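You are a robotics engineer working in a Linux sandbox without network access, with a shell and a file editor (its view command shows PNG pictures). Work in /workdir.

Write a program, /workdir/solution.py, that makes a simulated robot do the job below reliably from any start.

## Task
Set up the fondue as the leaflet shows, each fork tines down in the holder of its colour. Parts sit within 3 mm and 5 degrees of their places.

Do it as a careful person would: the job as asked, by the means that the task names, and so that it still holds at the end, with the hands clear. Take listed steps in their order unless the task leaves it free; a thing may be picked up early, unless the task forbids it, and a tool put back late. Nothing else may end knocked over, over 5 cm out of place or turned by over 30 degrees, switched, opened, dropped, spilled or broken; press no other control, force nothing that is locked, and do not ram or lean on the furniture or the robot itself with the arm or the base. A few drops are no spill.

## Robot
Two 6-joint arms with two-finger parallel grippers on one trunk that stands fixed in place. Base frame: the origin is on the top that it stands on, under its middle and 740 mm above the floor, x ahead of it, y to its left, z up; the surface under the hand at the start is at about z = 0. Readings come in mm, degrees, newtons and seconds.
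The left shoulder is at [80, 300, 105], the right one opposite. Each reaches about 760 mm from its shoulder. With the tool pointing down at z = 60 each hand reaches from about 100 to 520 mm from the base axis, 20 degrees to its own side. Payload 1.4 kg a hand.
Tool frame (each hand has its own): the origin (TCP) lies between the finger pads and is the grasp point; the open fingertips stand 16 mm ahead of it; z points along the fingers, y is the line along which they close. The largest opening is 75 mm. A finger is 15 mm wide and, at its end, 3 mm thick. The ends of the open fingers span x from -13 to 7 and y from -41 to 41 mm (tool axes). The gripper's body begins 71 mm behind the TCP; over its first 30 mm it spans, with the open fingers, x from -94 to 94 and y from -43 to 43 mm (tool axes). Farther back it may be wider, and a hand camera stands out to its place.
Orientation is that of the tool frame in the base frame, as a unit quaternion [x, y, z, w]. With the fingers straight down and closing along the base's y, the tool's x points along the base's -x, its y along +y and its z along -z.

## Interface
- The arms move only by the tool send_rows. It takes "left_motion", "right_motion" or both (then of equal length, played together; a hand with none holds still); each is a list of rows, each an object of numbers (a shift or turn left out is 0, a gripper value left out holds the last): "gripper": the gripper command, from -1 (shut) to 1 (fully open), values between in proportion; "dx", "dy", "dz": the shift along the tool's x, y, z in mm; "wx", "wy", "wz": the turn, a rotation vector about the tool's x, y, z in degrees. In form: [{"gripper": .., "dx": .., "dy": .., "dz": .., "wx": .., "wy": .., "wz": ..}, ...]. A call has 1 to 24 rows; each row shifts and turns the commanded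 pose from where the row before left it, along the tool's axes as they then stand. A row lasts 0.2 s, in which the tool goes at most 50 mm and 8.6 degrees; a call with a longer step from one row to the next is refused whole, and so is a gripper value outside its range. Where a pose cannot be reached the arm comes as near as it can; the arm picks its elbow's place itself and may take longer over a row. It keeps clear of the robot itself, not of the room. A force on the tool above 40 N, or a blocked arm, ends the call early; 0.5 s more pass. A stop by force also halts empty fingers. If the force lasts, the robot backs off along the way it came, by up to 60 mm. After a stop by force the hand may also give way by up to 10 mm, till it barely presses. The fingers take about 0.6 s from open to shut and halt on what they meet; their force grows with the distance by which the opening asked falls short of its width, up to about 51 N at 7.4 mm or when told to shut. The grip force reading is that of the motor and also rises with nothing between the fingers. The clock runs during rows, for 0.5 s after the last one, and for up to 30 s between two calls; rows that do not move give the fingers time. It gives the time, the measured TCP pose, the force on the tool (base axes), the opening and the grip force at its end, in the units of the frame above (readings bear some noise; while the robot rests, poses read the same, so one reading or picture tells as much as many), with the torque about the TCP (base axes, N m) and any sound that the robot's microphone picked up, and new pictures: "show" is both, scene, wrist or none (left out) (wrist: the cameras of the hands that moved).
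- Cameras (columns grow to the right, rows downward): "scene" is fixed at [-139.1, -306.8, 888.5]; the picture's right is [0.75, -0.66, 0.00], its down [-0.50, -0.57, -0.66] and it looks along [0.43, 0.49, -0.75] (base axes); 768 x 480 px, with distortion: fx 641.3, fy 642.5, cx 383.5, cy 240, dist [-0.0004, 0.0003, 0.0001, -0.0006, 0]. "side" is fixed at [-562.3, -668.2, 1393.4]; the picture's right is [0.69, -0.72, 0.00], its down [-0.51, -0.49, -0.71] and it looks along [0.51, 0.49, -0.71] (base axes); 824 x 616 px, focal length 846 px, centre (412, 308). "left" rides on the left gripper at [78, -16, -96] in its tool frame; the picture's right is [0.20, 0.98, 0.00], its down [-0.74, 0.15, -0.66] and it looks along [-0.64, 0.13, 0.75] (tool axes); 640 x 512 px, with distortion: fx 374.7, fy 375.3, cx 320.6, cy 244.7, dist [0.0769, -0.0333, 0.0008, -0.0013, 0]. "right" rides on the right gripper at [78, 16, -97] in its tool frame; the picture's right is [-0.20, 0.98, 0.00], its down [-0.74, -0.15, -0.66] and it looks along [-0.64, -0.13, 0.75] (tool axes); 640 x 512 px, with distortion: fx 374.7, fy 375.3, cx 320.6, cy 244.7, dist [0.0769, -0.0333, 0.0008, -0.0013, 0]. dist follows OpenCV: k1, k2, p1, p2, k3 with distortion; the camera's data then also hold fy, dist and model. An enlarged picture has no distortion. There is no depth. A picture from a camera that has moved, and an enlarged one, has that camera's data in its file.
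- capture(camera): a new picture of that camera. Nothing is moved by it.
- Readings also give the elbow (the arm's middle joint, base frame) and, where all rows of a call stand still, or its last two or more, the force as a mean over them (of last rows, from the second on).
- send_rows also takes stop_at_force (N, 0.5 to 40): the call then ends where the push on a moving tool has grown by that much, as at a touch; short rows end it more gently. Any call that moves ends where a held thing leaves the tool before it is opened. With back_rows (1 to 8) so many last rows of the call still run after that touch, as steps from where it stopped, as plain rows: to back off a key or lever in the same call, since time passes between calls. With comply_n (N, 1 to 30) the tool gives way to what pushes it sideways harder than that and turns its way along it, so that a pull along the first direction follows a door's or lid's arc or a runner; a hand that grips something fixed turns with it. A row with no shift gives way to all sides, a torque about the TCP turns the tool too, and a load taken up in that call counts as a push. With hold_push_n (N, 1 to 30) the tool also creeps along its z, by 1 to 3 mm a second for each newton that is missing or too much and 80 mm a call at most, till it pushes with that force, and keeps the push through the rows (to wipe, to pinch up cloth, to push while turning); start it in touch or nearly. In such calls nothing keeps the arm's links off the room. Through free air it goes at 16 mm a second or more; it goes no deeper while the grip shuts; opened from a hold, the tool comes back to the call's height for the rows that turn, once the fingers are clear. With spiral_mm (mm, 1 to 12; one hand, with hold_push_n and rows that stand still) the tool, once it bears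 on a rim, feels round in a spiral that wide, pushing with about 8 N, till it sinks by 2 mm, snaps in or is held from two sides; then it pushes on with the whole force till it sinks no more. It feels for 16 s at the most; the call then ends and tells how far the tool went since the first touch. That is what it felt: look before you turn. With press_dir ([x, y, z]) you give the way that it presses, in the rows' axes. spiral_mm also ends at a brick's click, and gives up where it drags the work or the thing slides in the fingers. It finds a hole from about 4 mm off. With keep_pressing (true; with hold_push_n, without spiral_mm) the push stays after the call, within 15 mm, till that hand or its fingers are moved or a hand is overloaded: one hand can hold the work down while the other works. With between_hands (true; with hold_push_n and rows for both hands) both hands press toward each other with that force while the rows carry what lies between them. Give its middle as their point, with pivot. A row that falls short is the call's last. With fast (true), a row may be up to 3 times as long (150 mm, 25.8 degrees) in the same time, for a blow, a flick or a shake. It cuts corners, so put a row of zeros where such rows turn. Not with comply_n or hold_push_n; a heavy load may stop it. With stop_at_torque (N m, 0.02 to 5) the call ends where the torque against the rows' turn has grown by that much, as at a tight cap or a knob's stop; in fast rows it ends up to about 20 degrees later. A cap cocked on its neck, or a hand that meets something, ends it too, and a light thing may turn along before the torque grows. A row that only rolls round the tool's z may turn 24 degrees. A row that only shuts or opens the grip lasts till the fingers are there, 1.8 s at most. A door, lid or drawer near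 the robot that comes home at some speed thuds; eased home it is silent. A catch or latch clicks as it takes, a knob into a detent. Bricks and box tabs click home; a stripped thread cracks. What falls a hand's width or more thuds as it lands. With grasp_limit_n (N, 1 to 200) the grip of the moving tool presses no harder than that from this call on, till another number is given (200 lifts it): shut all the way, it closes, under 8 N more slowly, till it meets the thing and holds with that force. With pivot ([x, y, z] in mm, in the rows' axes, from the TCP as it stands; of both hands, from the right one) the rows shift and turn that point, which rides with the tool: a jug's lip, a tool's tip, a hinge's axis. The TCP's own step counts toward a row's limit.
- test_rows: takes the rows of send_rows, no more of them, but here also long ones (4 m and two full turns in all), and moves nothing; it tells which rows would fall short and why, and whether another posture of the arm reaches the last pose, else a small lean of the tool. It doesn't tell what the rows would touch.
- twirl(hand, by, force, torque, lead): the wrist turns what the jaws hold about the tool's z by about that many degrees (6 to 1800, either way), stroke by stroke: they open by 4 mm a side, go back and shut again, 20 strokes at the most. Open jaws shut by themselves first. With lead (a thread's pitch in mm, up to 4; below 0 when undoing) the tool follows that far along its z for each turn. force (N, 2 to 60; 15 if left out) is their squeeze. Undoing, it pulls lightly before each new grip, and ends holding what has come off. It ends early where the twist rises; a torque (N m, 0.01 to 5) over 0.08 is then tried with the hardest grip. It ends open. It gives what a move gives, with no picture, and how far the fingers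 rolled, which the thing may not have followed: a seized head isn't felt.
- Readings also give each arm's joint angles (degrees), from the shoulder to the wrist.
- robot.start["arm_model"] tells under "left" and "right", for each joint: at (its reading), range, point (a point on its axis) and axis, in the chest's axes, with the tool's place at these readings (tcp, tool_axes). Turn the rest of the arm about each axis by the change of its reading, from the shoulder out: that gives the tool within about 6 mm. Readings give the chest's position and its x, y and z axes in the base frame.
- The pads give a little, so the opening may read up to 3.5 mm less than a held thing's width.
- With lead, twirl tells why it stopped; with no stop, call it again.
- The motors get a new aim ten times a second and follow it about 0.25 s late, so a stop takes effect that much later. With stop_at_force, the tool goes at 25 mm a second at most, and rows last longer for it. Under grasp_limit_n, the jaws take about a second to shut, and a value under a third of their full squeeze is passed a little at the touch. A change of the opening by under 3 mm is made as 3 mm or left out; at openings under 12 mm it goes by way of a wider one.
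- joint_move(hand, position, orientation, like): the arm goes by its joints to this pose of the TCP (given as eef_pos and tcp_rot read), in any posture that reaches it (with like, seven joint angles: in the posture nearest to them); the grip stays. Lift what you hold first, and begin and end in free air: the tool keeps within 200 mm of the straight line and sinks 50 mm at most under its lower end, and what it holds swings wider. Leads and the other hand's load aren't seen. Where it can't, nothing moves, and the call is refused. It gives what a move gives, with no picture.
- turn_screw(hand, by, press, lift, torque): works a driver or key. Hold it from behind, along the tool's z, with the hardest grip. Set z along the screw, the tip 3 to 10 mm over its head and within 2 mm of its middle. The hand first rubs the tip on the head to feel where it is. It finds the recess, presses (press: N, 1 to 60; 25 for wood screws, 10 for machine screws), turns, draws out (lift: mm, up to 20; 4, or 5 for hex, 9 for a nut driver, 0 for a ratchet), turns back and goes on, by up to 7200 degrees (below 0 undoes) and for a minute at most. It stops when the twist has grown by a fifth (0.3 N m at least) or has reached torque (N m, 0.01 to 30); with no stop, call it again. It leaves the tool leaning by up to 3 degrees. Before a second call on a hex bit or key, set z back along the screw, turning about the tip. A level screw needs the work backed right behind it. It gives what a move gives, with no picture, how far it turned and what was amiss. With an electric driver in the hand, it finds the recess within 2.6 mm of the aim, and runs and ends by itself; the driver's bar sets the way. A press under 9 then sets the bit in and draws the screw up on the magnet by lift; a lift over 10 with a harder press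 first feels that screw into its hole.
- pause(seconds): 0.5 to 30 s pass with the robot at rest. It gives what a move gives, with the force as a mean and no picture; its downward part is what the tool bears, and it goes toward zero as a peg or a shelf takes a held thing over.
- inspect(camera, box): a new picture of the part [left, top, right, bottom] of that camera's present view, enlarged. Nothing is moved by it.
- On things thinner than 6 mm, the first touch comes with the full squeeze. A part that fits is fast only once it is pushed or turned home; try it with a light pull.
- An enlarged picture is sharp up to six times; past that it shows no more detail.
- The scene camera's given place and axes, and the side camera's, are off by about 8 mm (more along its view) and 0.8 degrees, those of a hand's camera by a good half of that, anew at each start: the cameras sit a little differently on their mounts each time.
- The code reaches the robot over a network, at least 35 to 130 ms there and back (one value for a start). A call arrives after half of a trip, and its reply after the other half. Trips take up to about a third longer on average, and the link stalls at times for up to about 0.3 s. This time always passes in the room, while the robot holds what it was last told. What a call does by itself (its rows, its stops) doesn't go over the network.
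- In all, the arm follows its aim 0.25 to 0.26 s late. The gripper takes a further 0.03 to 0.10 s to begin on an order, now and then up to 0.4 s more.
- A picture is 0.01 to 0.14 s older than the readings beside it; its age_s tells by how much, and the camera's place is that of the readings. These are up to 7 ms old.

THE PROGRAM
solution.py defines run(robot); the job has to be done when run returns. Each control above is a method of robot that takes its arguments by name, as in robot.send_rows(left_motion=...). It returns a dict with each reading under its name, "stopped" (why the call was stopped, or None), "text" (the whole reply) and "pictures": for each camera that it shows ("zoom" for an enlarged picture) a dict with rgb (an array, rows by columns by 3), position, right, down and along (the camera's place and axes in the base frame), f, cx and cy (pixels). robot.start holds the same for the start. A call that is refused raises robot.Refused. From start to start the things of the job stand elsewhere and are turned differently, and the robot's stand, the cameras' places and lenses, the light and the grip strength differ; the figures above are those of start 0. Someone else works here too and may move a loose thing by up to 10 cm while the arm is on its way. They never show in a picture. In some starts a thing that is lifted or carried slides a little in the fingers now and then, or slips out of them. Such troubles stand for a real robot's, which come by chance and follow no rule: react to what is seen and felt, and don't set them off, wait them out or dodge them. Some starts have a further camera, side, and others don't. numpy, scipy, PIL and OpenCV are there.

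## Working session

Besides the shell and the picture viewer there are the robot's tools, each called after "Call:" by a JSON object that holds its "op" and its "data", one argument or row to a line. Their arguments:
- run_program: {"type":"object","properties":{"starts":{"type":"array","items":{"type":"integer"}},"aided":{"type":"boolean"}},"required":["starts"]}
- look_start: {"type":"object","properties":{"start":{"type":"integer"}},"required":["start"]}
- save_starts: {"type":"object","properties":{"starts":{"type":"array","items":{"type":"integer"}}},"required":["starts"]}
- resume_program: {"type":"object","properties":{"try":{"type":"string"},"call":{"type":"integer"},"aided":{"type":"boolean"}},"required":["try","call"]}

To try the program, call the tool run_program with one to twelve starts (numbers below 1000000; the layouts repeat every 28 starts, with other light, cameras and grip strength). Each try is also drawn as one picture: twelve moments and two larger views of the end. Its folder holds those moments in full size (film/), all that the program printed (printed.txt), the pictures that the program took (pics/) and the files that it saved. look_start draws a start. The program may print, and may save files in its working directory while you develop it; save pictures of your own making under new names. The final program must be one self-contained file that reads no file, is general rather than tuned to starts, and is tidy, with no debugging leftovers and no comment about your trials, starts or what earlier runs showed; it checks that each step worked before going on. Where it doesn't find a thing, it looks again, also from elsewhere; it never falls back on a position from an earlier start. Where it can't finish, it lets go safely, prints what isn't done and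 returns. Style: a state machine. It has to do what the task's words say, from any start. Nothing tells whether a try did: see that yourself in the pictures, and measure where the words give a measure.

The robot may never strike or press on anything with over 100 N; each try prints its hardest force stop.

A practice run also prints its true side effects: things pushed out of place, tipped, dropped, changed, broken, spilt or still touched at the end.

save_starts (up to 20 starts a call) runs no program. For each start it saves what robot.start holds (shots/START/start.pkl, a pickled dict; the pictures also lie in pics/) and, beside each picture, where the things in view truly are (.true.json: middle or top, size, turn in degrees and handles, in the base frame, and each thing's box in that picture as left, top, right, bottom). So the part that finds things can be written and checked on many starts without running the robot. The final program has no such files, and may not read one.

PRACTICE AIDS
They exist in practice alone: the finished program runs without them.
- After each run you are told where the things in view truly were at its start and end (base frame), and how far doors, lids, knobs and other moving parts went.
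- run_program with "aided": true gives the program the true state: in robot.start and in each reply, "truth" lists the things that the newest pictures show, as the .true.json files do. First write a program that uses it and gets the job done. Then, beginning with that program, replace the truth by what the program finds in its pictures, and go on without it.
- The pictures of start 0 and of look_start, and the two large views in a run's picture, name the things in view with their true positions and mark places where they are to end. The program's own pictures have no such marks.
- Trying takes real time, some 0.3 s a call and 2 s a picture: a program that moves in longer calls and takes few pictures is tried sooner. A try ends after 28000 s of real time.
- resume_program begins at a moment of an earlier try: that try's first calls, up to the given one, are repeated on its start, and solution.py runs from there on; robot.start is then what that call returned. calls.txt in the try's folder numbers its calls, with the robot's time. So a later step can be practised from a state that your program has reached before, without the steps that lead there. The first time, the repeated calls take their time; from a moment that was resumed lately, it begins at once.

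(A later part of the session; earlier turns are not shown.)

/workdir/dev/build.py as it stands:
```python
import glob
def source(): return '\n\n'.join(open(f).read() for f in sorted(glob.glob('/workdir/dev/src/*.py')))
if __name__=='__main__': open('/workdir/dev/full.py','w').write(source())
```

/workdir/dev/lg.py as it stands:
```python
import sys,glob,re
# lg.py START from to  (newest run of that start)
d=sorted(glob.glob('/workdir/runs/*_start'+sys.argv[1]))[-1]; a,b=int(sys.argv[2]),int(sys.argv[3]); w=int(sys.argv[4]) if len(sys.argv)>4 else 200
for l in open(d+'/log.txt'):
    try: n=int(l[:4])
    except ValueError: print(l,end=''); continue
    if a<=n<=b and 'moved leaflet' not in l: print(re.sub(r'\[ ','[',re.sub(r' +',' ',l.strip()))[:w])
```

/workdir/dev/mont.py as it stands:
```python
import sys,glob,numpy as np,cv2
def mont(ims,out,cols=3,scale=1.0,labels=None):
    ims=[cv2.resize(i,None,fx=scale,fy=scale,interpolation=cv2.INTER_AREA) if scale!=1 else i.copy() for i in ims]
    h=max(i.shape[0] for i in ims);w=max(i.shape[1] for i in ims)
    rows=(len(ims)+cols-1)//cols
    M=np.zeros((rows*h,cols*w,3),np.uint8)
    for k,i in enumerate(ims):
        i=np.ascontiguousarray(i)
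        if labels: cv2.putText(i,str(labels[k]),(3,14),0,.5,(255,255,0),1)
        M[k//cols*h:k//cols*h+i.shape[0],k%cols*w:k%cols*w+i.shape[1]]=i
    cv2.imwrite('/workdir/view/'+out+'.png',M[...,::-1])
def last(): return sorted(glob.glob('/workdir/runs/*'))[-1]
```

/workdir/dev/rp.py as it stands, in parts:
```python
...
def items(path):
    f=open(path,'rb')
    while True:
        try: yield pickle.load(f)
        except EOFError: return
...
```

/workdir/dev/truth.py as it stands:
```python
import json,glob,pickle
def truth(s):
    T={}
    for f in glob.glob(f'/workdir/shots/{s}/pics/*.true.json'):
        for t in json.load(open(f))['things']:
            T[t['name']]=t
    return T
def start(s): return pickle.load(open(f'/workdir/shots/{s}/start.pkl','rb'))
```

```bash
cd /workdir/dev; cat q12.py; cat wrap.py; cat b2.py
```

```text
"""q12.py RUN thing [pic]: routes of carried things from snaps"""
import glob,sys,time
from wrap import *
from mont import mont
class Done(Exception): pass
ims=[];lab=[];stats=[]
for d in sorted(glob.glob('/workdir/runs/%s_start*'%sys.argv[1])):
  seen=set()
  for p in sorted(glob.glob(d+'/snap/*_place.pkl')+glob.glob(d+'/snap/*_set_down.pkl')):
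    J=load(p); t=J.thing
    if not any(w in t.name for w in sys.argv[2].split(',')) or (t,p[-8:]) in seen: continue
    seen.add((t,p[-8:])); Log.f=open('/dev/null','w'); arm=J.arm
    for a in J.arms: a.dazzled=False
    if 'place' in p: goal=J.target(t)@J.spin; depth=t.depth
    else:
        if t in J.forks: t.face(-UP)
        goal=J.best_spot(arm,t,J.present_grip(arm)); depth=0
        if goal is None: continue
    o=J.other(arm); o.tool.read=np.array([10*o.side,-25,85,75,0,0.]); o.tool.correct(0)
    q=arm.angles(up(depth+HOVER)@goal@inv(t.T)); t0=time.time()
    try: stops=[arm.aimed(),*J.route(arm,q)]
    except Setback as e: print(p,e); continue
    path=np.vstack([np.linspace(a,b,int(np.abs(b-a)@J.SWEEP/16)+2) for a,b in chain(stops)])
    T=arm.foot.world@link_poses(path)[6]@t.T; low=carry(T,t.shape.surface)[...,2].min(1); tilt=angle_between(T[:,:3,2],UP); room,cl=J.room_to_move(arm,path)
    stats.append((low.max(),low.mean(),tilt.max(),len(path),time.time()-t0,cl.min(),(cl<0).sum()))
    if len(sys.argv)>3:
        print(d[-3:],p.split('_')[-1][:3],arm.name[0],len(stops),np.round(stats[-1]))
        im=np.zeros((*TABLE_SIZE,3),np.uint8); im[J.openness>0]=110; im[J.bare.reshape(TABLE_SIZE)]=200
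        im=cv2.resize(im[::-1,::-1],None,fx=8,fy=8,interpolation=cv2.INTER_NEAREST)
        px=lambda P:(int((780+10-P[1])*.4),int((700+10-P[0])*.4))
        for th in J.standing():
            for P in carry(th.world,th.shape.surface)[::3]: cv2.circle(im,px(P),1,(0,0,255),-1)
        for P,z in zip(T[:,:3,3],low): cv2.circle(im,px(P),3,(int(min(z,400)*.63),int(255-min(z,400)*.63),0),-1)
        ims.append(im); lab.append('%s %s %d'%(d[-3:],arm.name[0],low.max()))
print(sys.argv[2],len(stats),'top, mean height, tilt, length, time, clutter room, exposed\n',np.percentile(stats,[50,90,100],axis=0).round(), 'least room',np.min(stats,0)[5].round())
if ims: mont(ims[:12],'a',3,1,lab)
"""Runs the job with a log (log.txt), overlays (ov/) and a record of all replies (rec.pkl)."""
import sys,os,pickle,traceback,time,types
import numpy as np, cv2
import build
M=types.ModuleType('fullsnap'); sys.modules['fullsnap']=M; SRC=open(os.environ['SRC']).read() if os.environ.get('SRC') else build.source(); open('full_used.py','w').write(SRC) if os.getcwd().startswith('/workdir/runs') else None
exec(compile(SRC,'/workdir/dev/full.py','exec'),M.__dict__); globals().update({k:v for k,v in M.__dict__.items() if not k.startswith('__')})
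np.set_printoptions(precision=1,suppress=True,linewidth=200)
NAMES={'slate':'fondue slate','burner':'fondue burner','flame ring':'flame ring','stand':'pot stand','pot':'fondue pot','splash guard':'splash guard','lid':'fondue lid',**{c+' fork':c+' fondue fork' for c in COLOURS}}
class Log:
    f=None; n=0; t=0
    @classmethod
    def w(c,*a): c.f.write('%4d %5.0f '%(c.n,c.t)+' '.join(map(str,a))+'\n'); c.f.flush()
def pack(r):
    r=dict(r)
    r['pictures']={k:{**p,'rgb':cv2.imencode('.png',p['rgb'],[cv2.IMWRITE_PNG_COMPRESSION,1])[1]} for k,p in r.get('pictures',{}).items()}; return r
def unpack(r):
    r=dict(r); r['pictures']={k:{**p,'rgb':cv2.imdecode(p['rgb'],1)} for k,p in r['pictures'].items()}; return r
class Rec:
    def __init__(s,robot,record=True):
        s.r=robot; s.start=robot.start; s.Refused=robot.Refused; s.last=robot.start; s.truth={t['name']:t for t in robot.start.get('truth') or []}; s.fresh=set(); s.out=open('rec.pkl','wb') if record else None
        if record: pickle.dump(pack(robot.start),s.out)
    def send_rows(s,**o): return s.call('send_rows',o)
    def pause(s,**o): return s.call('pause',o)
    def capture(s,**o): return s.call('capture',o)
    def inspect(s,**o): return s.call('inspect',o)
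    def call(s,name,o):
        Log.n+=1
        try: r=getattr(s.r,name)(**o)
        except s.Refused as e:
            Log.w('REFUSED',e); s.out and pickle.dump(dict(refused=str(e)),s.out); raise
        if 'left_force' in r: s.last=r; Log.t=r['time_s']
        if s.out: pickle.dump({**pack(r),'call':o,'name':name},s.out); s.out.flush()
        for t in r.get('truth') or []:
            old=s.truth.get(t['name']); held=[a for a in s.job.arms if a.held and NAMES[a.held.name]==t['name']]
            if not held and old and (norm(np.subtract(t['centre'],old['centre']))>1.9 or abs(t['tilt']-old['tilt'])>1.5): Log.w('   moved',t['name'],old['centre'],'->',t['centre'],'tilt',t['tilt'],'yaw',t['yaw'])
        s.truth.update({t['name']:t for t in r.get('truth') or []}); s.fresh={t['name'] for t in r.get('truth') or []}
        if r.get('stopped'): n='left' if 'left_motion' in o else 'right'; Log.w('STOPPED',n,r['stopped'],r[n+'_force'])
        if r.get('sound'): Log.w('SOUND',r['sound'])
        return r
def draw(view,things,seen,g=.8):
    im=np.ascontiguousarray((255*(view.rgb/255.)**g).astype('uint8'))
    for t in things:
        for p in Trace(view,t,things,6).pixels: cv2.circle(im,(int(p[0]*16),int(p[1]*16)),10,(0,255,255) if t in seen else (255,0,255),-1,cv2.LINE_AA,4)
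    return im
fits=[]
_init=M.Fit.__init__
def init(s,view,thing,*a,**k): _init(s,view,thing,*a,**k); fits.append(s)
M.Fit.__init__=init
_app=M.Arm.approach
def approach(s,goal,point,*a,**k):
    e=_app(s,goal,point,*a,**k); Log.w('   app',s.name[0],'z %.0f'%carry(goal,point)[2],'err',e,'trim',s.trim,'F',np.array(s.robot.last[s.name+'_force'])); return e
M.Arm.approach=approach
class Ev:
    f=None; depth=0; job=None
def names(J): return {**{t.name:t for t in J.things},**{a.name:a for a in J.arms},**{a.name+'.tool':a.tool for a in J.arms}}
def spy(cls,name):
    old=getattr(cls,name)
    def new(s,*a,**k):
        top=Ev.depth==0 and Ev.f and Ev.job; n=Log.n
        if top and name!='look':
            N={id(v):k for k,v in names(Ev.job).items()}
            pickle.dump((name,n,N.get(id(s)),[] if name=='note' else [('@',N[id(x)]) if id(x) in N else x for x in a]),Ev.f)
        Ev.depth+=1
        try: return old(s,*a,**k)
        finally: Ev.depth-=1
    setattr(cls,name,new)
for c,n in((M.Arm,'note'),(M.Arm,'bear'),(M.Belief,'loosen'),(M.Belief,'hand_over'),(M.Belief,'level')): spy(c,n)
class Dev(M.Job):
    pictures=True
    def snap(s,name):
        if name in('choose','wake','recover'): return
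        os.makedirs('snap',exist_ok=True)
        class P(pickle.Pickler):
            def persistent_id(p,o): return 'robot' if o is s.robot else 'refused' if o is s.robot.Refused else 'none' if isinstance(o,M.View) else None
        with open('snap/%04d_%s.pkl'%(Log.n,name),'wb') as f: P(f).dump(s.__dict__ if False else s)
    def __init__(s,robot): s.robot=robot; robot.job=s; super().__init__(robot); Ev.job=s
    def view(s,arm,bl,focus=None):
        s.lastview=super().view(arm,bl,focus)
        if s.looking:
            Ev.f and (pickle.dump(('look',Log.n,arm.name,[('@',focus.name) if focus else None]),Ev.f),Ev.f.flush()); Ev.depth+=1
        return s.lastview
    looking=False
    def look(s,arm,focus=None):
        fits.clear(); before={t:t.missing for t in s.things}; s.looking=True; d=Ev.depth
        try: verdicts=super().look(arm,focus)
        finally: s.looking=False; Ev.depth=d
        v=s.lastview; items=[]; seen=[t for t in s.things if verdicts[t]]
        for t in s.things:
            f=[f for f in fits if f.thing is t and f.count>=8]
            if f and (t in(s.thing,s.slate) or t not in seen and f[-1].count>=20 or before[t]):
                items.append('%s%s %d/%.2f'%('' if t in seen else '!',t.name[:5],f[-1].count,f[-1].share)+(' %s'%f[-1].step if t is s.thing and not before[t] else '')+(' MISSING' if t.missing else ' found' if before[t] else ''))
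        t=s.thing; T=s.robot.truth
        if t and NAMES[t.name] in s.robot.fresh: items.append('err %s tilt %.1f/%s'%(carry(t.world,(0,0,78.5 if t in s.forks else t.shape.high[2]/2))-T[NAMES[t.name]]['centre'],angle_between(t.world[:3,2],UP),T[NAMES[t.name]]['tilt']))
        if 'fondue slate' in s.robot.fresh and s.slate in seen: items.append('serr %s'%(carry(s.slate.world,(0,0,34))-T['fondue slate']['centre']))
        if t and t.offset and t.known and norm(s.seat(t)[:3,3]-t.world[:3,3])<100: items.append('vg %.2f'%s.vagueness(t))
        Log.w('  look',arm.name[0],'gap %.1f'%arm.gap+(' z%.1f d%d e%d'%(v.f[0]/375,norm(v.world[:3,3]-focus.world[:3,3]),90-angle_between(v.world[:3,3]-focus.world[:3,3],UP)) if focus and v else ''),'; '.join(items))
        if s.pictures:
            os.makedirs('ov',exist_ok=True); cv2.imwrite('ov/%04d.jpg'%Log.n,draw(v,s.standing(),seen)[...,::-1],[cv2.IMWRITE_JPEG_QUALITY,88])
        return verdicts
    def grasp(s,arm,thing,grip):
        T=thing.world@grip.pose; Log.w(' grasp',arm.name,thing.name,grip.kind,'tilt %.0f'%angle_between(T[:3,2],-UP),'at',T[:3,3],'q',arm.angles(T)); r=super().grasp(arm,thing,grip); Log.w(' grasped',r,'gap',arm.gap); return r
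    def put(s,arm,goal,depth=0,parent=None):
        Log.w(' put',arm.name,arm.held.name,'at',goal()[:3,3],'q',arm.angles(goal()@inv(arm.held.T))); Log.goal=goal; return super().put(arm,goal,depth,parent)
    def withdraw(s,arm,thing,*a):
        if s.arm is arm and s.state!='hand_over': Log.w(' release: off goal',change(Log.goal(),thing.world),s.true_error(thing) if thing.parent else '')
        return super().withdraw(arm,thing,*a)
    def misfit(s,thing): r=super().misfit(thing); Log.w(' MISFIT',thing.name,'%.2f'%r,change(s.seat(thing),thing.world),'abs',(inv(s.slate.world)@thing.world)[:3,3]-thing.place,s.true_error(thing)); return r
    def best_outlook(s,arm,thing,eyes): r=super().best_outlook(arm,thing,eyes); Log.w('  outlook',arm.name[0],'%.2f'%r[0]); return r
    def true_error(s,thing):
        T=s.robot.truth; a,b=T.get(NAMES[thing.name]),T.get('fondue slate')
        if not(a and b and thing.offset): return ''
        return 'TRUE %s tilt %s'%(carry(inv(at(*b['centre'][:2],0)@rz(b['yaw'])),a['centre'])-thing.place-(0,0,78.5 if thing in s.forks else thing.shape.high[2]/2),a['tilt'])
for name in 'wake survey choose pick hand_over set_down place recover finish give_up review check'.split():
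    def make(name):
        def state(s):
            s.state=name; s.snap(name)
            if name!='choose': Log.w(name.upper(),s.thing.name if s.thing else '')
            try: return getattr(M.Job,name)(s)
            except s.troubles as e: Log.w('SETBACK',name,type(e).__name__,e); raise
        state.__name__=name; return state
    if hasattr(M.Job,name): setattr(Dev,name,make(name))
def run(robot,cls=Dev):
    Log.f=open('log.txt','w'); Log.n=0; Ev.f=open('events.pkl','wb'); Ev.job=None
    R=Rec(robot)
    try: cls(R).run()
    except Exception: Log.w(traceback.format_exc()); print('CRASH')
class Replay:
    class Refused(Exception): pass
    class End(BaseException): pass
    def __init__(s,d,until=10**9): s.f=open(d+'/rec.pkl','rb'); s.start=unpack(pickle.load(s.f)); s.n=0; s.until=until
    def send_rows(s,**o):
        s.n+=1
        if s.n>s.until: raise s.End
        try: r=pickle.load(s.f)
        except EOFError: raise s.End
        if 'refused' in r: raise s.Refused(r['refused'])
        assert r['call'].keys()==o.keys(),('diverged',s.n,r['call'].keys(),o.keys())
        return unpack(r)
    pause=capture=inspect=send_rows

def load(path,robot=None):
    class U(pickle.Unpickler):
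        def persistent_load(u,k): return robot if k=='robot' else Replay.Refused if k=='refused' else None
    return U(open(path,'rb')).load()
"""believed against true places of the stack at the end (slate level, room bearing)"""
import sys,glob
from wrap import *
from rp import items
import pickle
def report(J,T,tag):
    b=T['fondue slate']; out=[]; E=[]
    for t in J.stack:
        bel=carry(inv(J.slate.world)@t.world,(0,0,t.shape.high[2]/2)); tru=carry(inv(at(*b['centre'][:2],0)@rz(b['yaw'])),T[NAMES[t.name]]['centre'])
        E.append(carry(rz(b['yaw']),bel-tru)); 
    print(tag,' '.join('%s'%e for e in E),'slate tilt',np.cross(UP,J.slate.world[:3,2])[:2]/RAD); return E
def final_truth(d):
    p=d+'/truth_end.pkl'
    try: return pickle.load(open(p,'rb'))
    except FileNotFoundError: pass
    T={}
    for r in items(d+'/rec.pkl'): T.update({t['name']:t for t in r.get('truth') or []})
    pickle.dump(T,open(p,'wb')); return T
if __name__=='__main__':
    A=[]
    for d in sorted(glob.glob('/workdir/runs/%s_start*'%sys.argv[1])):
        A.append(report(load(sorted(glob.glob(d+'/snap/*'))[-1]),final_truth(d),d[-2:]))
    print('mean',*np.mean(A,0).round(2)); print('std',*np.std(A,0).round(2))
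```

```bash
cd /workdir/dev/src; cat f_arm.py
```

```text
# ---------------------------------------------------------------- the arms

UPPER_ARM, FOREARM, FOREARM_BEND, WRIST_LINK, HAND_LENGTH, HAND_OFFSET = 264.0, 245.0, 60.0, 74.0, 166.6, 44.0
LOWEST, HIGHEST = np.array([-140, -88, 29, -88, -88, -118]), np.array([140, 118, 175, 88, 88, 118])
JOINT_AXES = (2, 1, 1, 1, 0, 2)
LINK_WEIGHTS = ((0, (0, 0, 0)), (14, (0, 0, 132)), (10, (-55, 0, 122)), (4.7, (0, 0, 50)), (4, (0, 0, 40)), (8, (4, 0, 72)))
FULL_GAP = 75.0


def link_poses(q):
    """Poses of the six links and of the tool against the arm's foot."""
    q, T, poses = np.asarray(q), np.eye(4), []
    steps = (0, 0, 0), (20, 0, 0), (0, 0, UPPER_ARM), (-FOREARM_BEND, 0, FOREARM), (0, 0, WRIST_LINK), (0, 0, 0)
    for i, (step, axis) in enumerate(zip(steps, JOINT_AXES)):
        T = T @ at(*step) @ about(axis, q[..., i])
        poses.append(T)
    return [*poses, T @ at(HAND_OFFSET, 0, HAND_LENGTH)]


def joint_angles(T):
    """The joint angles for tool poses against the arm's foot; the elbow's is 0 where they are out of reach."""
    wrist = (T @ at(-HAND_OFFSET, 0, -HAND_LENGTH))[..., :3, 3]
    swing = bearing(wrist)
    R = rz(-swing) @ T
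    yaw = -np.arcsin(np.clip(R[..., 1, 2], -1, 1)) / RAD
    pitch = wrap(np.arctan2(R[..., 0, 2], R[..., 2, 2]) / RAD - 150) + 150
    roll = bearing((rx(-yaw) @ ry(-pitch) @ R)[..., 0])
    out = norm(wrist[..., :2]) - 20 - WRIST_LINK * np.sin(pitch * RAD)
    up = wrist[..., 2] - WRIST_LINK * np.cos(pitch * RAD)
    forearm = np.hypot(FOREARM, FOREARM_BEND)
    fold = (out ** 2 + up ** 2 - UPPER_ARM ** 2 - forearm ** 2) / (2 * UPPER_ARM * forearm)
    bend = np.arccos(np.clip(fold, -1, 1))
    shoulder = (np.arctan2(out, up) - np.arctan2(forearm * np.sin(bend), UPPER_ARM + forearm * np.cos(bend))) / RAD
    elbow = (bend + np.arctan2(FOREARM_BEND, FOREARM)) / RAD * (np.abs(fold) < 0.98)
    return np.stack([swing, shoulder, elbow, pitch - shoulder - elbow, yaw, roll], -1)


class Tool(Frame):
    """Where a hand truly is. Each joint differs from its reading by an offset, a bend under load, backlash and play."""

    OFFSET, BEND, LASH, PLAY, LOAD = (slice(i, min(i + 6, 25)) for i in range(0, 25, 6))
    PLAY_SIGMAS = np.array([0.06, 0.05, 0.05, 0.08, 0.08, 0.08])
    SIGMAS = np.r_[1.2, 1.2, 1.5, 2.2, 2.2, 2.2, 0, 0.04, 0.05, 0.25, 0.6, 0, [0.04] * 6, PLAY_SIGMAS, 0]

    def __init__(self, foot, read):
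        super().__init__(parent=foot)
        self.values = np.zeros(25)
        self.values[self.BEND], self.values[self.LASH] = (0, 0.03, 0.04, 0.4, 1.2, 0), (-0.11, -0.01, 0, -0.02, -0.07, -0.03)
        self.read, self.heading, self.load_place = read, np.zeros(6), np.zeros(3)
        self.correct(0)

    def torques(self, q):
        """Gravity's torques on the joints (N m): from the arm itself, and from each newton of a load."""
        poses = link_poses(q)
        origins, axes = (np.array([T[:3, k] for T, k in zip(poses, columns)]) for columns in ([3] * 6, JOINT_AXES))
        places = np.array([carry(T, place) for T, (_, place) in zip(poses, LINK_WEIGHTS)] + [carry(poses[6], self.load_place)])
        each = (np.cross(places[:, None] - origins, -UP) * axes).sum(2) / 1000
        return np.array([weight for weight, _ in LINK_WEIGHTS]) @ np.tril(each[:6]), each[6]

    def errors(self, q):
        own, load = self.torques(q)
        v = self.values
        return v[self.OFFSET] + v[self.BEND] * (own + v[self.LOAD] * load) + v[self.LASH] * self.heading + v[self.PLAY]

    def correct(self, step):
        self.values += step
        self.q = self.read + self.errors(self.read)
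        self.poses = link_poses(self.q)
        self.T = self.poses[6]

    def slopes(self):
        J = np.array([np.r_[np.cross(T[:3, k], self.T[:3, 3] - T[:3, 3]) * RAD, T[:3, k]] for T, k in zip(self.poses, JOINT_AXES)]).T
        own, load = self.torques(self.read)
        return np.c_[J, J * (own + self.values[self.LOAD] * load), J * self.heading, J, J @ (self.values[self.BEND] * load)]

    def follow(self, read, belief):
        moved, self.read = read - self.read, read
        self.heading = np.clip(self.heading + moved / 0.1, -1, 1)
        keep = np.exp(-np.sqrt(norm(moved) / 10))
        self.values[self.PLAY] *= keep
        belief.loosen(self.slots[self.PLAY], self.PLAY_SIGMAS * np.sqrt(1 - keep ** 2), keep)
        self.correct(0)

    def bear(self, weight, place, belief):
        self.values[self.LOAD], self.load_place = weight, place
        belief.loosen(self.slots[self.LOAD], [weight / 2], 0)
        self.correct(0)


def row(step):
    return dict(zip(("dx", "dy", "dz", "wx", "wy", "wz"), np.r_[step[:3, 3], turn_of(step[:3, :3])].tolist()))


class Stopped(Exception):
    """A move has ended short of its goal."""


class Arm:
    GIVE = np.array([0, 0.28, 0.28, 7, 7, 7])           # degrees by which the motors give way for each N m of a load
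    STICK = np.array([0.5, 0.5, 0.7, 1.1, 1.1, 1.1])    # degrees by which friction may hold the joints off their command
    MOST_TRIM = np.array([10, 10, 10, 3, 3, 3])
    MOST_LAG = 40                                       # mm by which the tool may stay behind its command

    def __init__(self, robot, belief, name, team):
        self.robot, self.belief, self.name, self.team = robot, belief, name, team
        self.side = 1 if name == "left" else -1
        self.drawn_foot = at(60, 300 * self.side, 104.8)
        self.foot = belief.add(Frame(self.drawn_foot), (2, 2, 4, 0.7, 0.9, 0.2))
        self.command = self.read_pose(robot.start)
        self.tool = belief.add(Tool(self.foot, joint_angles(inv(self.drawn_foot) @ self.command)), Tool.SIGMAS)
        self.lens = robot.start["pictures"][name]
        self.camera = belief.add(Frame(inv(self.command) @ camera_pose(self.lens), self.tool), (4, 3, 5.5, 0.35, 0.35, 0.35))
        self.body = PALM, camera_housing(self.side)
        self.body_skin = np.vstack([shape.skin(3, 0.2) for shape in self.body])
        self.held, self.grip, self.weight, self.trim = None, None, 0.0, np.zeros(6)
        self.stirred = self.dazzled = False
        self.note(robot.start)

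    def read_pose(self, reply):
        return pose(Rotation.from_quat(reply[self.name + "_tcp_rot"]).as_matrix(), reply[self.name + "_eef_pos"])

    def note(self, reply):
        self.tool.follow(joint_angles(inv(self.drawn_foot) @ self.read_pose(reply)), self.belief)
        self.gap = reply[self.name + "_finger_gap"]

    def calm(self):
        """Lets the arms come to rest."""
        if any(arm.stirred for arm in self.team):
            reply = self.robot.pause(seconds=0.5)
            for arm in self.team:
                arm.note(reply)
                arm.stirred = False

    def picture(self, part=None):
        if part:
            return self.robot.inspect(camera=self.name, box=part)["pictures"]["zoom"]
        return self.robot.capture(camera=self.name)["pictures"][self.name]

    def distrust(self, share):
        """Opens the calibration to correction again, by a share of the first doubt about it."""
        self.belief.loosen(self.tool.slots[Tool.OFFSET], share * Tool.SIGMAS[Tool.OFFSET])

    def parts(self, q=None, gap=None):
        """The fingers, the hand's body and the links, as they stand now or at other joint angles."""
        poses = self.tool.poses if q is None else link_poses(q)
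        return [Frame(poses[6], self.foot, fingers(round(gap or self.gap, 1)), 1.0),
                *[Frame(poses[6], self.foot, shape, 2.0) for shape in self.body],
                *[Frame(T, self.foot, shape) for T, shape in zip(poses, LINKS)]]

    def angles(self, poses):
        return joint_angles(inv(self.foot.world) @ poses)

    def leeway(self, q):
        """Degrees to the nearest joint limit."""
        read = q - self.tool.errors(self.tool.read)
        return np.minimum(read - LOWEST, HIGHEST - read).min(-1)

    def bear(self, thing):
        """Reckons from now on with the weight of this thing in the hand, or with none."""
        self.weight = thing.weight if thing else 0.0
        self.tool.bear(self.weight, carry(thing.T, thing.shape.middle) if thing else np.zeros(3), self.belief)

    def sag(self, read):
        return self.GIVE * self.weight * self.tool.torques(read)[1]

    def commanded(self):
        return joint_angles(inv(self.drawn_foot) @ self.command)

    def rebase(self):
        """The robot may shift its command unasked; in free air it can't lie far from where the arm has come to rest."""
        lag = self.tool.read - self.sag(self.tool.read) - self.commanded()
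        self.command = self.drawn_foot @ link_poses(self.commanded() + lag - lag.clip(-self.STICK, self.STICK))[6]

    def send(self, path, gap=None, **options):
        """Moves through these true joint angles, one row each."""
        if self.leeway(np.array(path)).min() < -10:
            raise Stopped(f"the way leaves the {self.name} arm's reach")
        reads = [q - self.tool.errors(q - self.tool.errors(q)) for q in path]
        self.play(self.drawn_foot @ link_poses([read - self.sag(read) for read in reads])[6], gap, **options)

    def play(self, commands, gap=None, **options):
        grip = {} if gap is None else {"gripper": float(np.clip(2 * gap / FULL_GAP - 1, -1, 1))}
        for first in range(0, len(commands), 24):
            batch = commands[first:first + 24]
            rows = [row(inv(a) @ b) | grip for a, b in chain([self.command, *batch])]
            reply = self.robot.send_rows(**{self.name + "_motion": rows}, **options)
            self.command, self.stirred = batch[-1], True
            for arm in self.team:
                arm.note(reply)
            if reply["stopped"]:
                self.command, self.trim = self.read_pose(reply), np.zeros(6)
                raise Stopped(reply["stopped"])
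            if norm(link_poses(self.aimed())[6][:3, 3] - self.tool.T[:3, 3]) > self.MOST_LAG:
                self.rebase()
                raise Stopped(f"the {self.name} arm does not follow")

    def rest(self, rows, gap=None):
        self.play([self.command] * rows, gap)

    def aimed(self):
        """The true joint angles that the present command asks for."""
        read = self.commanded() + self.sag(self.commanded())
        return read + self.tool.errors(read)

    def swing(self, stops, speed=1.0, gap=None, **options):
        """Moves the joints evenly to each of these true angles in turn, easing in and out."""
        path, start = [], self.aimed()
        for stop in stops:
            for count in itertools.count(1):
                shares = np.arange(count + 1) / count
                leg = start + np.outer(0.3 * shares + 0.35 * (1 - np.cos(np.pi * shares)), stop - start)
                T = link_poses(leg)[6]
                steps = inv(T[:-1]) @ T[1:]
                if norm(steps[:, :3, 3]).max() < 44 * speed and norm(turn_of(steps[:, :3, :3])).max() < 8 * speed:
                    break
            path, start = [*path, *leg[1:]], stop
        self.trim = np.zeros(6)
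        self.send(path, gap, **options)
        self.rebase()

    def slide(self, goal, pace=6.0, **options):
        """Moves the tool straight to a true pose, by so many mm in each row."""
        start = self.foot.world @ link_poses(self.aimed())[6]
        way = change(start, changed(goal, self.trim))
        count = int(max(norm(way[:3]) / pace, norm(way[3:]) / min(pace / 2, 6))) + 1
        self.send(self.angles(np.array([changed(start, way * (i + 1) / count) for i in range(count)])), **options)

    def draw_off(self, shift):
        """Moves the tool straight into free air."""
        self.slide(at(*shift) @ self.tool.world)
        self.rebase()

    def approach(self, goal, point, gains=0.7, **options):
        """Slides to a true pose, trims the next command by what a point that rides with the tool falls short, and gives that."""
        self.slide(goal, **options)
        error = change(self.tool.world @ at(*point), goal @ at(*point))
        step = lever(-goal[:3, :3] @ point) @ (error * gains * (1, 1, 1, 0.7, 0.7, 0.7))
        self.trim = np.clip(self.trim + step, -self.MOST_TRIM, self.MOST_TRIM)
        return error

    def bring(self, goal, gains=0.7, **options):
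        """Approaches the pose in which the held thing is at a goal."""
        return self.approach(goal @ inv(self.held.T), self.held.T[:3, 3], gains, **options)

    def settle(self, goal, point, within, tries=4, **options):
        """Approaches a pose till the point is within so many mm of its place."""
        for _ in range(tries):
            trim, error = self.trim, self.approach(goal, point, **options)
            if norm(error[:3]) < within and norm(error[3:]) < 0.5 + within:
                self.trim = trim
                break
```

```bash
cd /workdir/dev; export OMP_NUM_THREADS=1 OPENBLAS_NUM_THREADS=1; (time python q12.py 016 pot pic) 2>&1 | tail -34 & python lg.py 122 0 100000 170 | grep -n -E "pot|SETBACK" | grep -v -E "look|moved" | head -60; wait
```

```text
34:94 172 SETBACK place Stopped the held thing left the tool
42:99 182 SETBACK check Setback the burner does not sit right
153:239 347 SETBACK place Setback the stand does not go down
170:260 367 SETBACK place Setback the stand does not go down
184:277 381 SETBACK place Setback the stand is not in its seat
246:360 494 PICK pot
247:362 503 grasp left pot top tilt 40 at [597.6 207.6 52.6] q [-16.3 49.4 55. 55. -35. -66.1]
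265:386 533 PLACE pot
266:386 533 put left pot at [482.8 517.8 77.9] q [38.9 23.8 79.8 40.5 19.9 16.2]
286:415 576 CHECK pot
287:415 576 MISFIT pot 0.32 [0.4 -0.3 0.1 -0. -0.1 179.9] abs [0.6 0.7 -0.2] TRUE [-1. 1. 0.1] tilt 0
288:415 576 MISFIT pot 0.32 [0.4 -0.3 0.1 -0. -0.1 179.9] abs [0.6 0.7 -0.2] TRUE [-1. 1. 0.1] tilt 0
311:444 622 SETBACK place Stopped the held thing left the tool
340:483 676 SETBACK place Setback the splash guard is not in its seat
367:518 733 MISFIT pot 0.26 [0.3 0.3 0. 0. 0.1 179.1] abs [-0. 0.7 -0.3] TRUE [-1. 1. 0.1] tilt 0
368:518 733 MISFIT pot 0.26 [0.3 0.3 0. 0. 0.1 179.1] abs [-0. 0.7 -0.3] TRUE [-1. 1. 0.1] tilt 0
413:576 818 MISFIT pot 0.28 [0.3 0.5 -0.1 -0.1 -0. 179.1] abs [-0.3 0.7 -0.4] TRUE [-1. 1. 0.1] tilt 0
414:576 818 MISFIT pot 0.28 [0.3 0.5 -0.1 -0.1 -0. 179.1] abs [-0.3 0.7 -0.4] TRUE [-1. 1. 0.1] tilt 0
434:596 851 SETBACK pick Setback the fingers missed the blue fork
452:617 876 SETBACK pick Setback the fingers missed the blue fork
457:624 884 SETBACK pick Setback the blue fork is not where it was
481:651 928 SETBACK pick Setback the fingers missed the blue fork
484:654 932 SETBACK pick Setback no hand can get at the blue fork
488:660 940 SETBACK pick Setback no hand can get at the blue fork
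492:665 945 SETBACK pick Setback no hand can get at the blue fork
496:670 950 SETBACK pick Setback no hand can get at the blue fork
500:675 956 SETBACK pick Setback no hand can get at the blue fork
504:680 962 SETBACK pick Setback no hand can get at the blue fork
101 dow r 5 [151.  99.   4. 109.   1.   9.   0.]
101 pla l 3 [112.  91.   2.  61.   1.  42.   0.]
103 pla l 4 [196. 156.   1. 133.   6.  13.   0.]
104 pla l 6 [323. 233.  38. 168.   9.   5.   0.]
105 pla r 6 [398. 278.  51. 124.   6.   0.   0.]
105 pla r 2 [118. 113.   1.   4.   0.  75.   0.]
t79 pla l 6 [451. 249.  56. 159.  11.   5.   0.]
t80 pla r 6 [509. 265.  53. 149.   8.  -5.   7.]
t80 dow r 3 [124.  83.   2.  77.   0.  46.   0.]
t80 dow r 4 [108.  74.  44.  46.   0.  44.   0.]
t80 dow r 2 [51. 37.  2.  8.  0. 45.  0.]
t80 pla l 3 [140. 101.   7.  65.   0.  44.   0.]
t83 pla l 5 [218. 147.   2. 123.   3.  12.   0.]
t84 dow r 6 [202. 123.  19. 119.   2.   6.   0.]
t84 pla l 4 [134.  92.   3.  70.   1.  38.   0.]
t88 pla l 4 [212. 147.   6. 124.   4.  14.   0.]
t93 dow r 6 [223. 146.  41. 143.   3.   9.   0.]
t93 pla l 5 [297. 192.  47. 110.   4.   9.   0.]
t97 pla l 5 [238. 150.  28. 150.   7.   9.   0.]
pot 19 top, mean height, tilt, length, time, clutter room, exposed
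 [[202. 146.   7. 119.   3.  12.   0.]
 [409. 252.  51. 152.   8.  46.   0.]
 [509. 278.  56. 168.  11.  75.   7.]] least room -5.0

real	1m16.760s
user	1m16.002s
sys	0m0.532s
```

```bash
cd /workdir/dev; python lg.py 122 400 420 230 | head -40; cat /workdir/runs/018_start122/printed.txt | tail -40 | cut -c1-260; ls /workdir/runs/018_start122
```

```text
400 561 look l gap 4.5 pot 260/0.74 [-0.5 0.1 0.4 0. -0.1 1.1]; err [-14.5 15.5 -0.1] tilt 0.5/1; vg 0.35
401 563 app l z 88 err [-0.5 -0.8 1.9 -0.2 -0.3 0.4] trim [2.8 -0.3 0.9 -0.5 -1.1 0.4] F [8.5 6.9 -2.7]
402 564 app l z 83 err [0.5 0.3 1.8 -0. -0.3 0.3] trim [2.8 -0.2 1.6 -0.5 -1.2 0.5] F [9. 7.2 -2.7]
403 564 app l z 78 err [-0. -0.3 -0.7 -0.2 -0.1 0.3] trim [2.7 -0.3 1.2 -0.5 -1.3 0.6] F [8.3 7.5 -2.8]
404 565 app l z 78 err [-0.6 -0.6 -0.6 -0.2 -0. 0.3] trim [2.1 -0.7 0.8 -0.6 -1.3 0.8] F [8.5 7.1 -2.7]
405 566 app l z 78 err [-0.8 -0.6 -0.4 -0.1 0.2 0.2] trim [1.5 -1.1 0.5 -0.7 -1.1 0.9] F [5. 3. -4.5]
406 567 app l z 78 err [-0.9 -0.5 -0.6 -0. 0.3 0.1] trim [1. -1.5 0.1 -0.7 -1. 0.9] F [7. 5.3 -3.8]
408 568 look r gap 9.9 z4.0 d521 e18 slate 462/0.89; pot 365/0.74 [-0. -1.7 -0.1 0.1 0.4 0.1]; err [-14.8 15.4 -0.1] tilt 0.1/0; serr [-14. 16.7 0.1]; vg 0.56
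409 568 look l gap 4.5 !slate 9/1.00; pot 257/0.75 [-0. 0.2 0.4 0.1 -0.3 -0. ]; err [-14.9 15.8 -0.1] tilt 0.2/0; vg 0.33
410 571 release: off goal [0.9 0.4 0.1 0.1 -0.1 -0.2] TRUE [-1. 0. 0.1] tilt 0
414 576 look r gap 9.9 z4.0 d520 e18 slate 458/0.88; pot 381/0.75 [-0.4 -1.8 0.1 -0.1 0.1 0.2]; err [-15.2 14.6 -0.1] tilt 0.0/0; serr [-14.1 16.7 0.1]; vg 0.83
415 576 look l gap 16.5 pot 191/0.94 [-0.2 0.9 -0.1 -0. -0.1 -0. ]; err [-15.3 15.2 -0.2] tilt 0.0/0; vg 0.57
415 576 CHECK pot
415 576 MISFIT pot 0.32 [0.4 -0.3 0.1 -0. -0.1 179.9] abs [0.6 0.7 -0.2] TRUE [-1. 1. 0.1] tilt 0
415 576 MISFIT pot 0.32 [0.4 -0.3 0.1 -0. -0.1 179.9] abs [0.6 0.7 -0.2] TRUE [-1. 1. 0.1] tilt 0
415 576 PICK splash guard
417 587 grasp left splash guard top tilt 40 at [456.5 91.7 33.8] q [-32.8 19.9 108.4 16.9 -20.2 -26.4]
Setback in place: the held thing left the tool
Setback in check: the burner does not sit right
Setback in place: the stand does not go down
Setback in place: the stand does not go down
Setback in place: the stand is not in its seat
Setback in place: the held thing left the tool
Setback in place: the splash guard is not in its seat
Setback in pick: the fingers missed the blue fork
Setback in pick: the fingers missed the blue fork
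Setback in pick: the blue fork is not where it was
Setback in pick: the fingers missed the blue fork
Setback in pick: no hand can get at the blue fork
Setback in pick: no hand can get at the blue fork
Setback in pick: no hand can get at the blue fork
Setback in pick: no hand can get at the blue fork
Setback in pick: no hand can get at the blue fork
Setback in pick: no hand can get at the blue fork
Not done: blue fork, yellow fork, green fork, white fork
calls.txt
events.pkl
film
film.png
full_used.py
log.txt
ov
pics
printed.txt
rec.pkl
snap
solution.py
```

View /workdir/view/a.png

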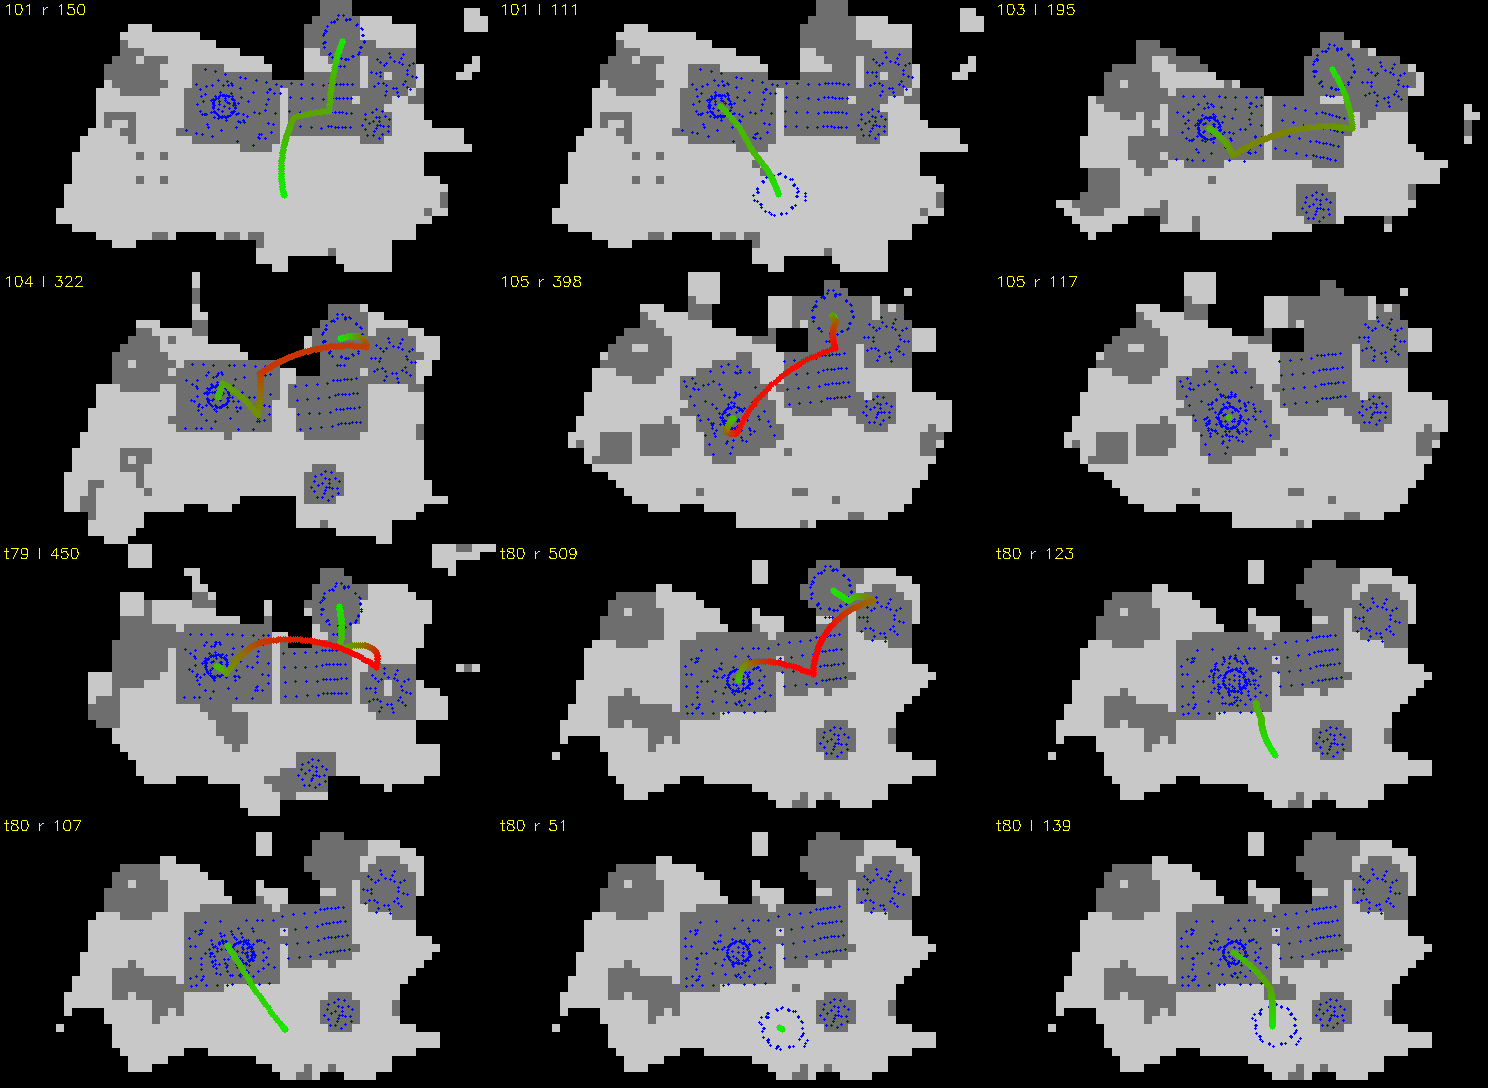

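```bash
cd /workdir/dev; grep -n -E "pot [0-9]+/|fondue pot" /workdir/runs/018_start122/log.txt | sed -E 's/.*^//' | awk '{print}' | grep -o -E "^[0-9]+: *[0-9]+ |look [lr]|!?pot [0-9]+/[0-9.]+( \[[^]]*\])?( found| MISSING)?|moved fondue pot.*" | tr '\n' ' ' | sed -E 's/ ([0-9]+:)/\n\1/g' | head -30; python - <<'E'
from truth import *
from rp import items
d='/workdir/runs/018_start122'
last=None
for i,r in enumerate(items(d+'/rec.pkl')):
    for t in r.get('truth') or []:
        if t['name']=='fondue pot' and t['yaw']!=last: print(i,t['centre'],t['yaw']); last=t['yaw']
E
```

```text
7:  41  look l pot 106/0.84 found
219: 323  look l !pot 22/0.55
255: 367  look l pot 196/0.93 [ 1.1 -0.5 -0.4  0.  -0.1  0. ]
259: 372  look l pot 238/0.93 [ 0.4 -0.5  0.2 -0.  -0.1  0. ]
264: 378  look l pot 284/0.81 [-0.4 -0.2 -0.7  0.   0.2 -0.1]
269: 383  moved fondue pot [645.0, 160.0, 28.0] -> [648.0, 162.0, 29.0] tilt 1 yaw -95.0
271: 386  look l pot 257/0.79 [ 4.3  2.6  0.3 -0.4 -0.6  3. ]
274: 390  look l pot 257/0.76 [-0.1  0.1  0.5  0.1 -0.5 -0. ]
276: 394  look r pot 436/0.82 [ 0.5 -0.9 -0.5 -0.   0.3  0. ]
280: 399  look r pot 346/0.77 [ 0.4 -1.2 -1.1 -0.   0.1 -0.1]
281: 400  look l pot 260/0.74 [-0.5  0.1  0.4  0.  -0.1  1.1]
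288: 408  look r pot 365/0.74 [-0.  -1.7 -0.1  0.1  0.4  0.1]
289: 409  look l pot 257/0.75 [-0.   0.2  0.4  0.1 -0.3 -0. ]
291: 414  look r pot 381/0.75 [-0.4 -1.8  0.1 -0.1  0.1  0.2]
292: 415  look l pot 191/0.94 [-0.2  0.9 -0.1 -0.  -0.1 -0. ]
363: 501  look l !pot 54/0.50
369: 511  look l !pot 30/0.17
372: 515  look l !pot 127/0.57
401: 549  look r !pot 180/0.66
416: 571  look r !pot 170/0.68
497: 660  look l !pot 36/0.50 0 [645.0, 160.0, 28.0] -99.0
383 [648.0, 162.0, 29.0] -95.0
384 [650.0, 159.0, 65.0] -96.0
387 [525.0, 303.0, 267.0] -112.0
388 [492.0, 501.0, 134.0] -135.0
395 [494.0, 502.0, 131.0] -136.0
410 [497.0, 503.0, 106.0] -135.0
```

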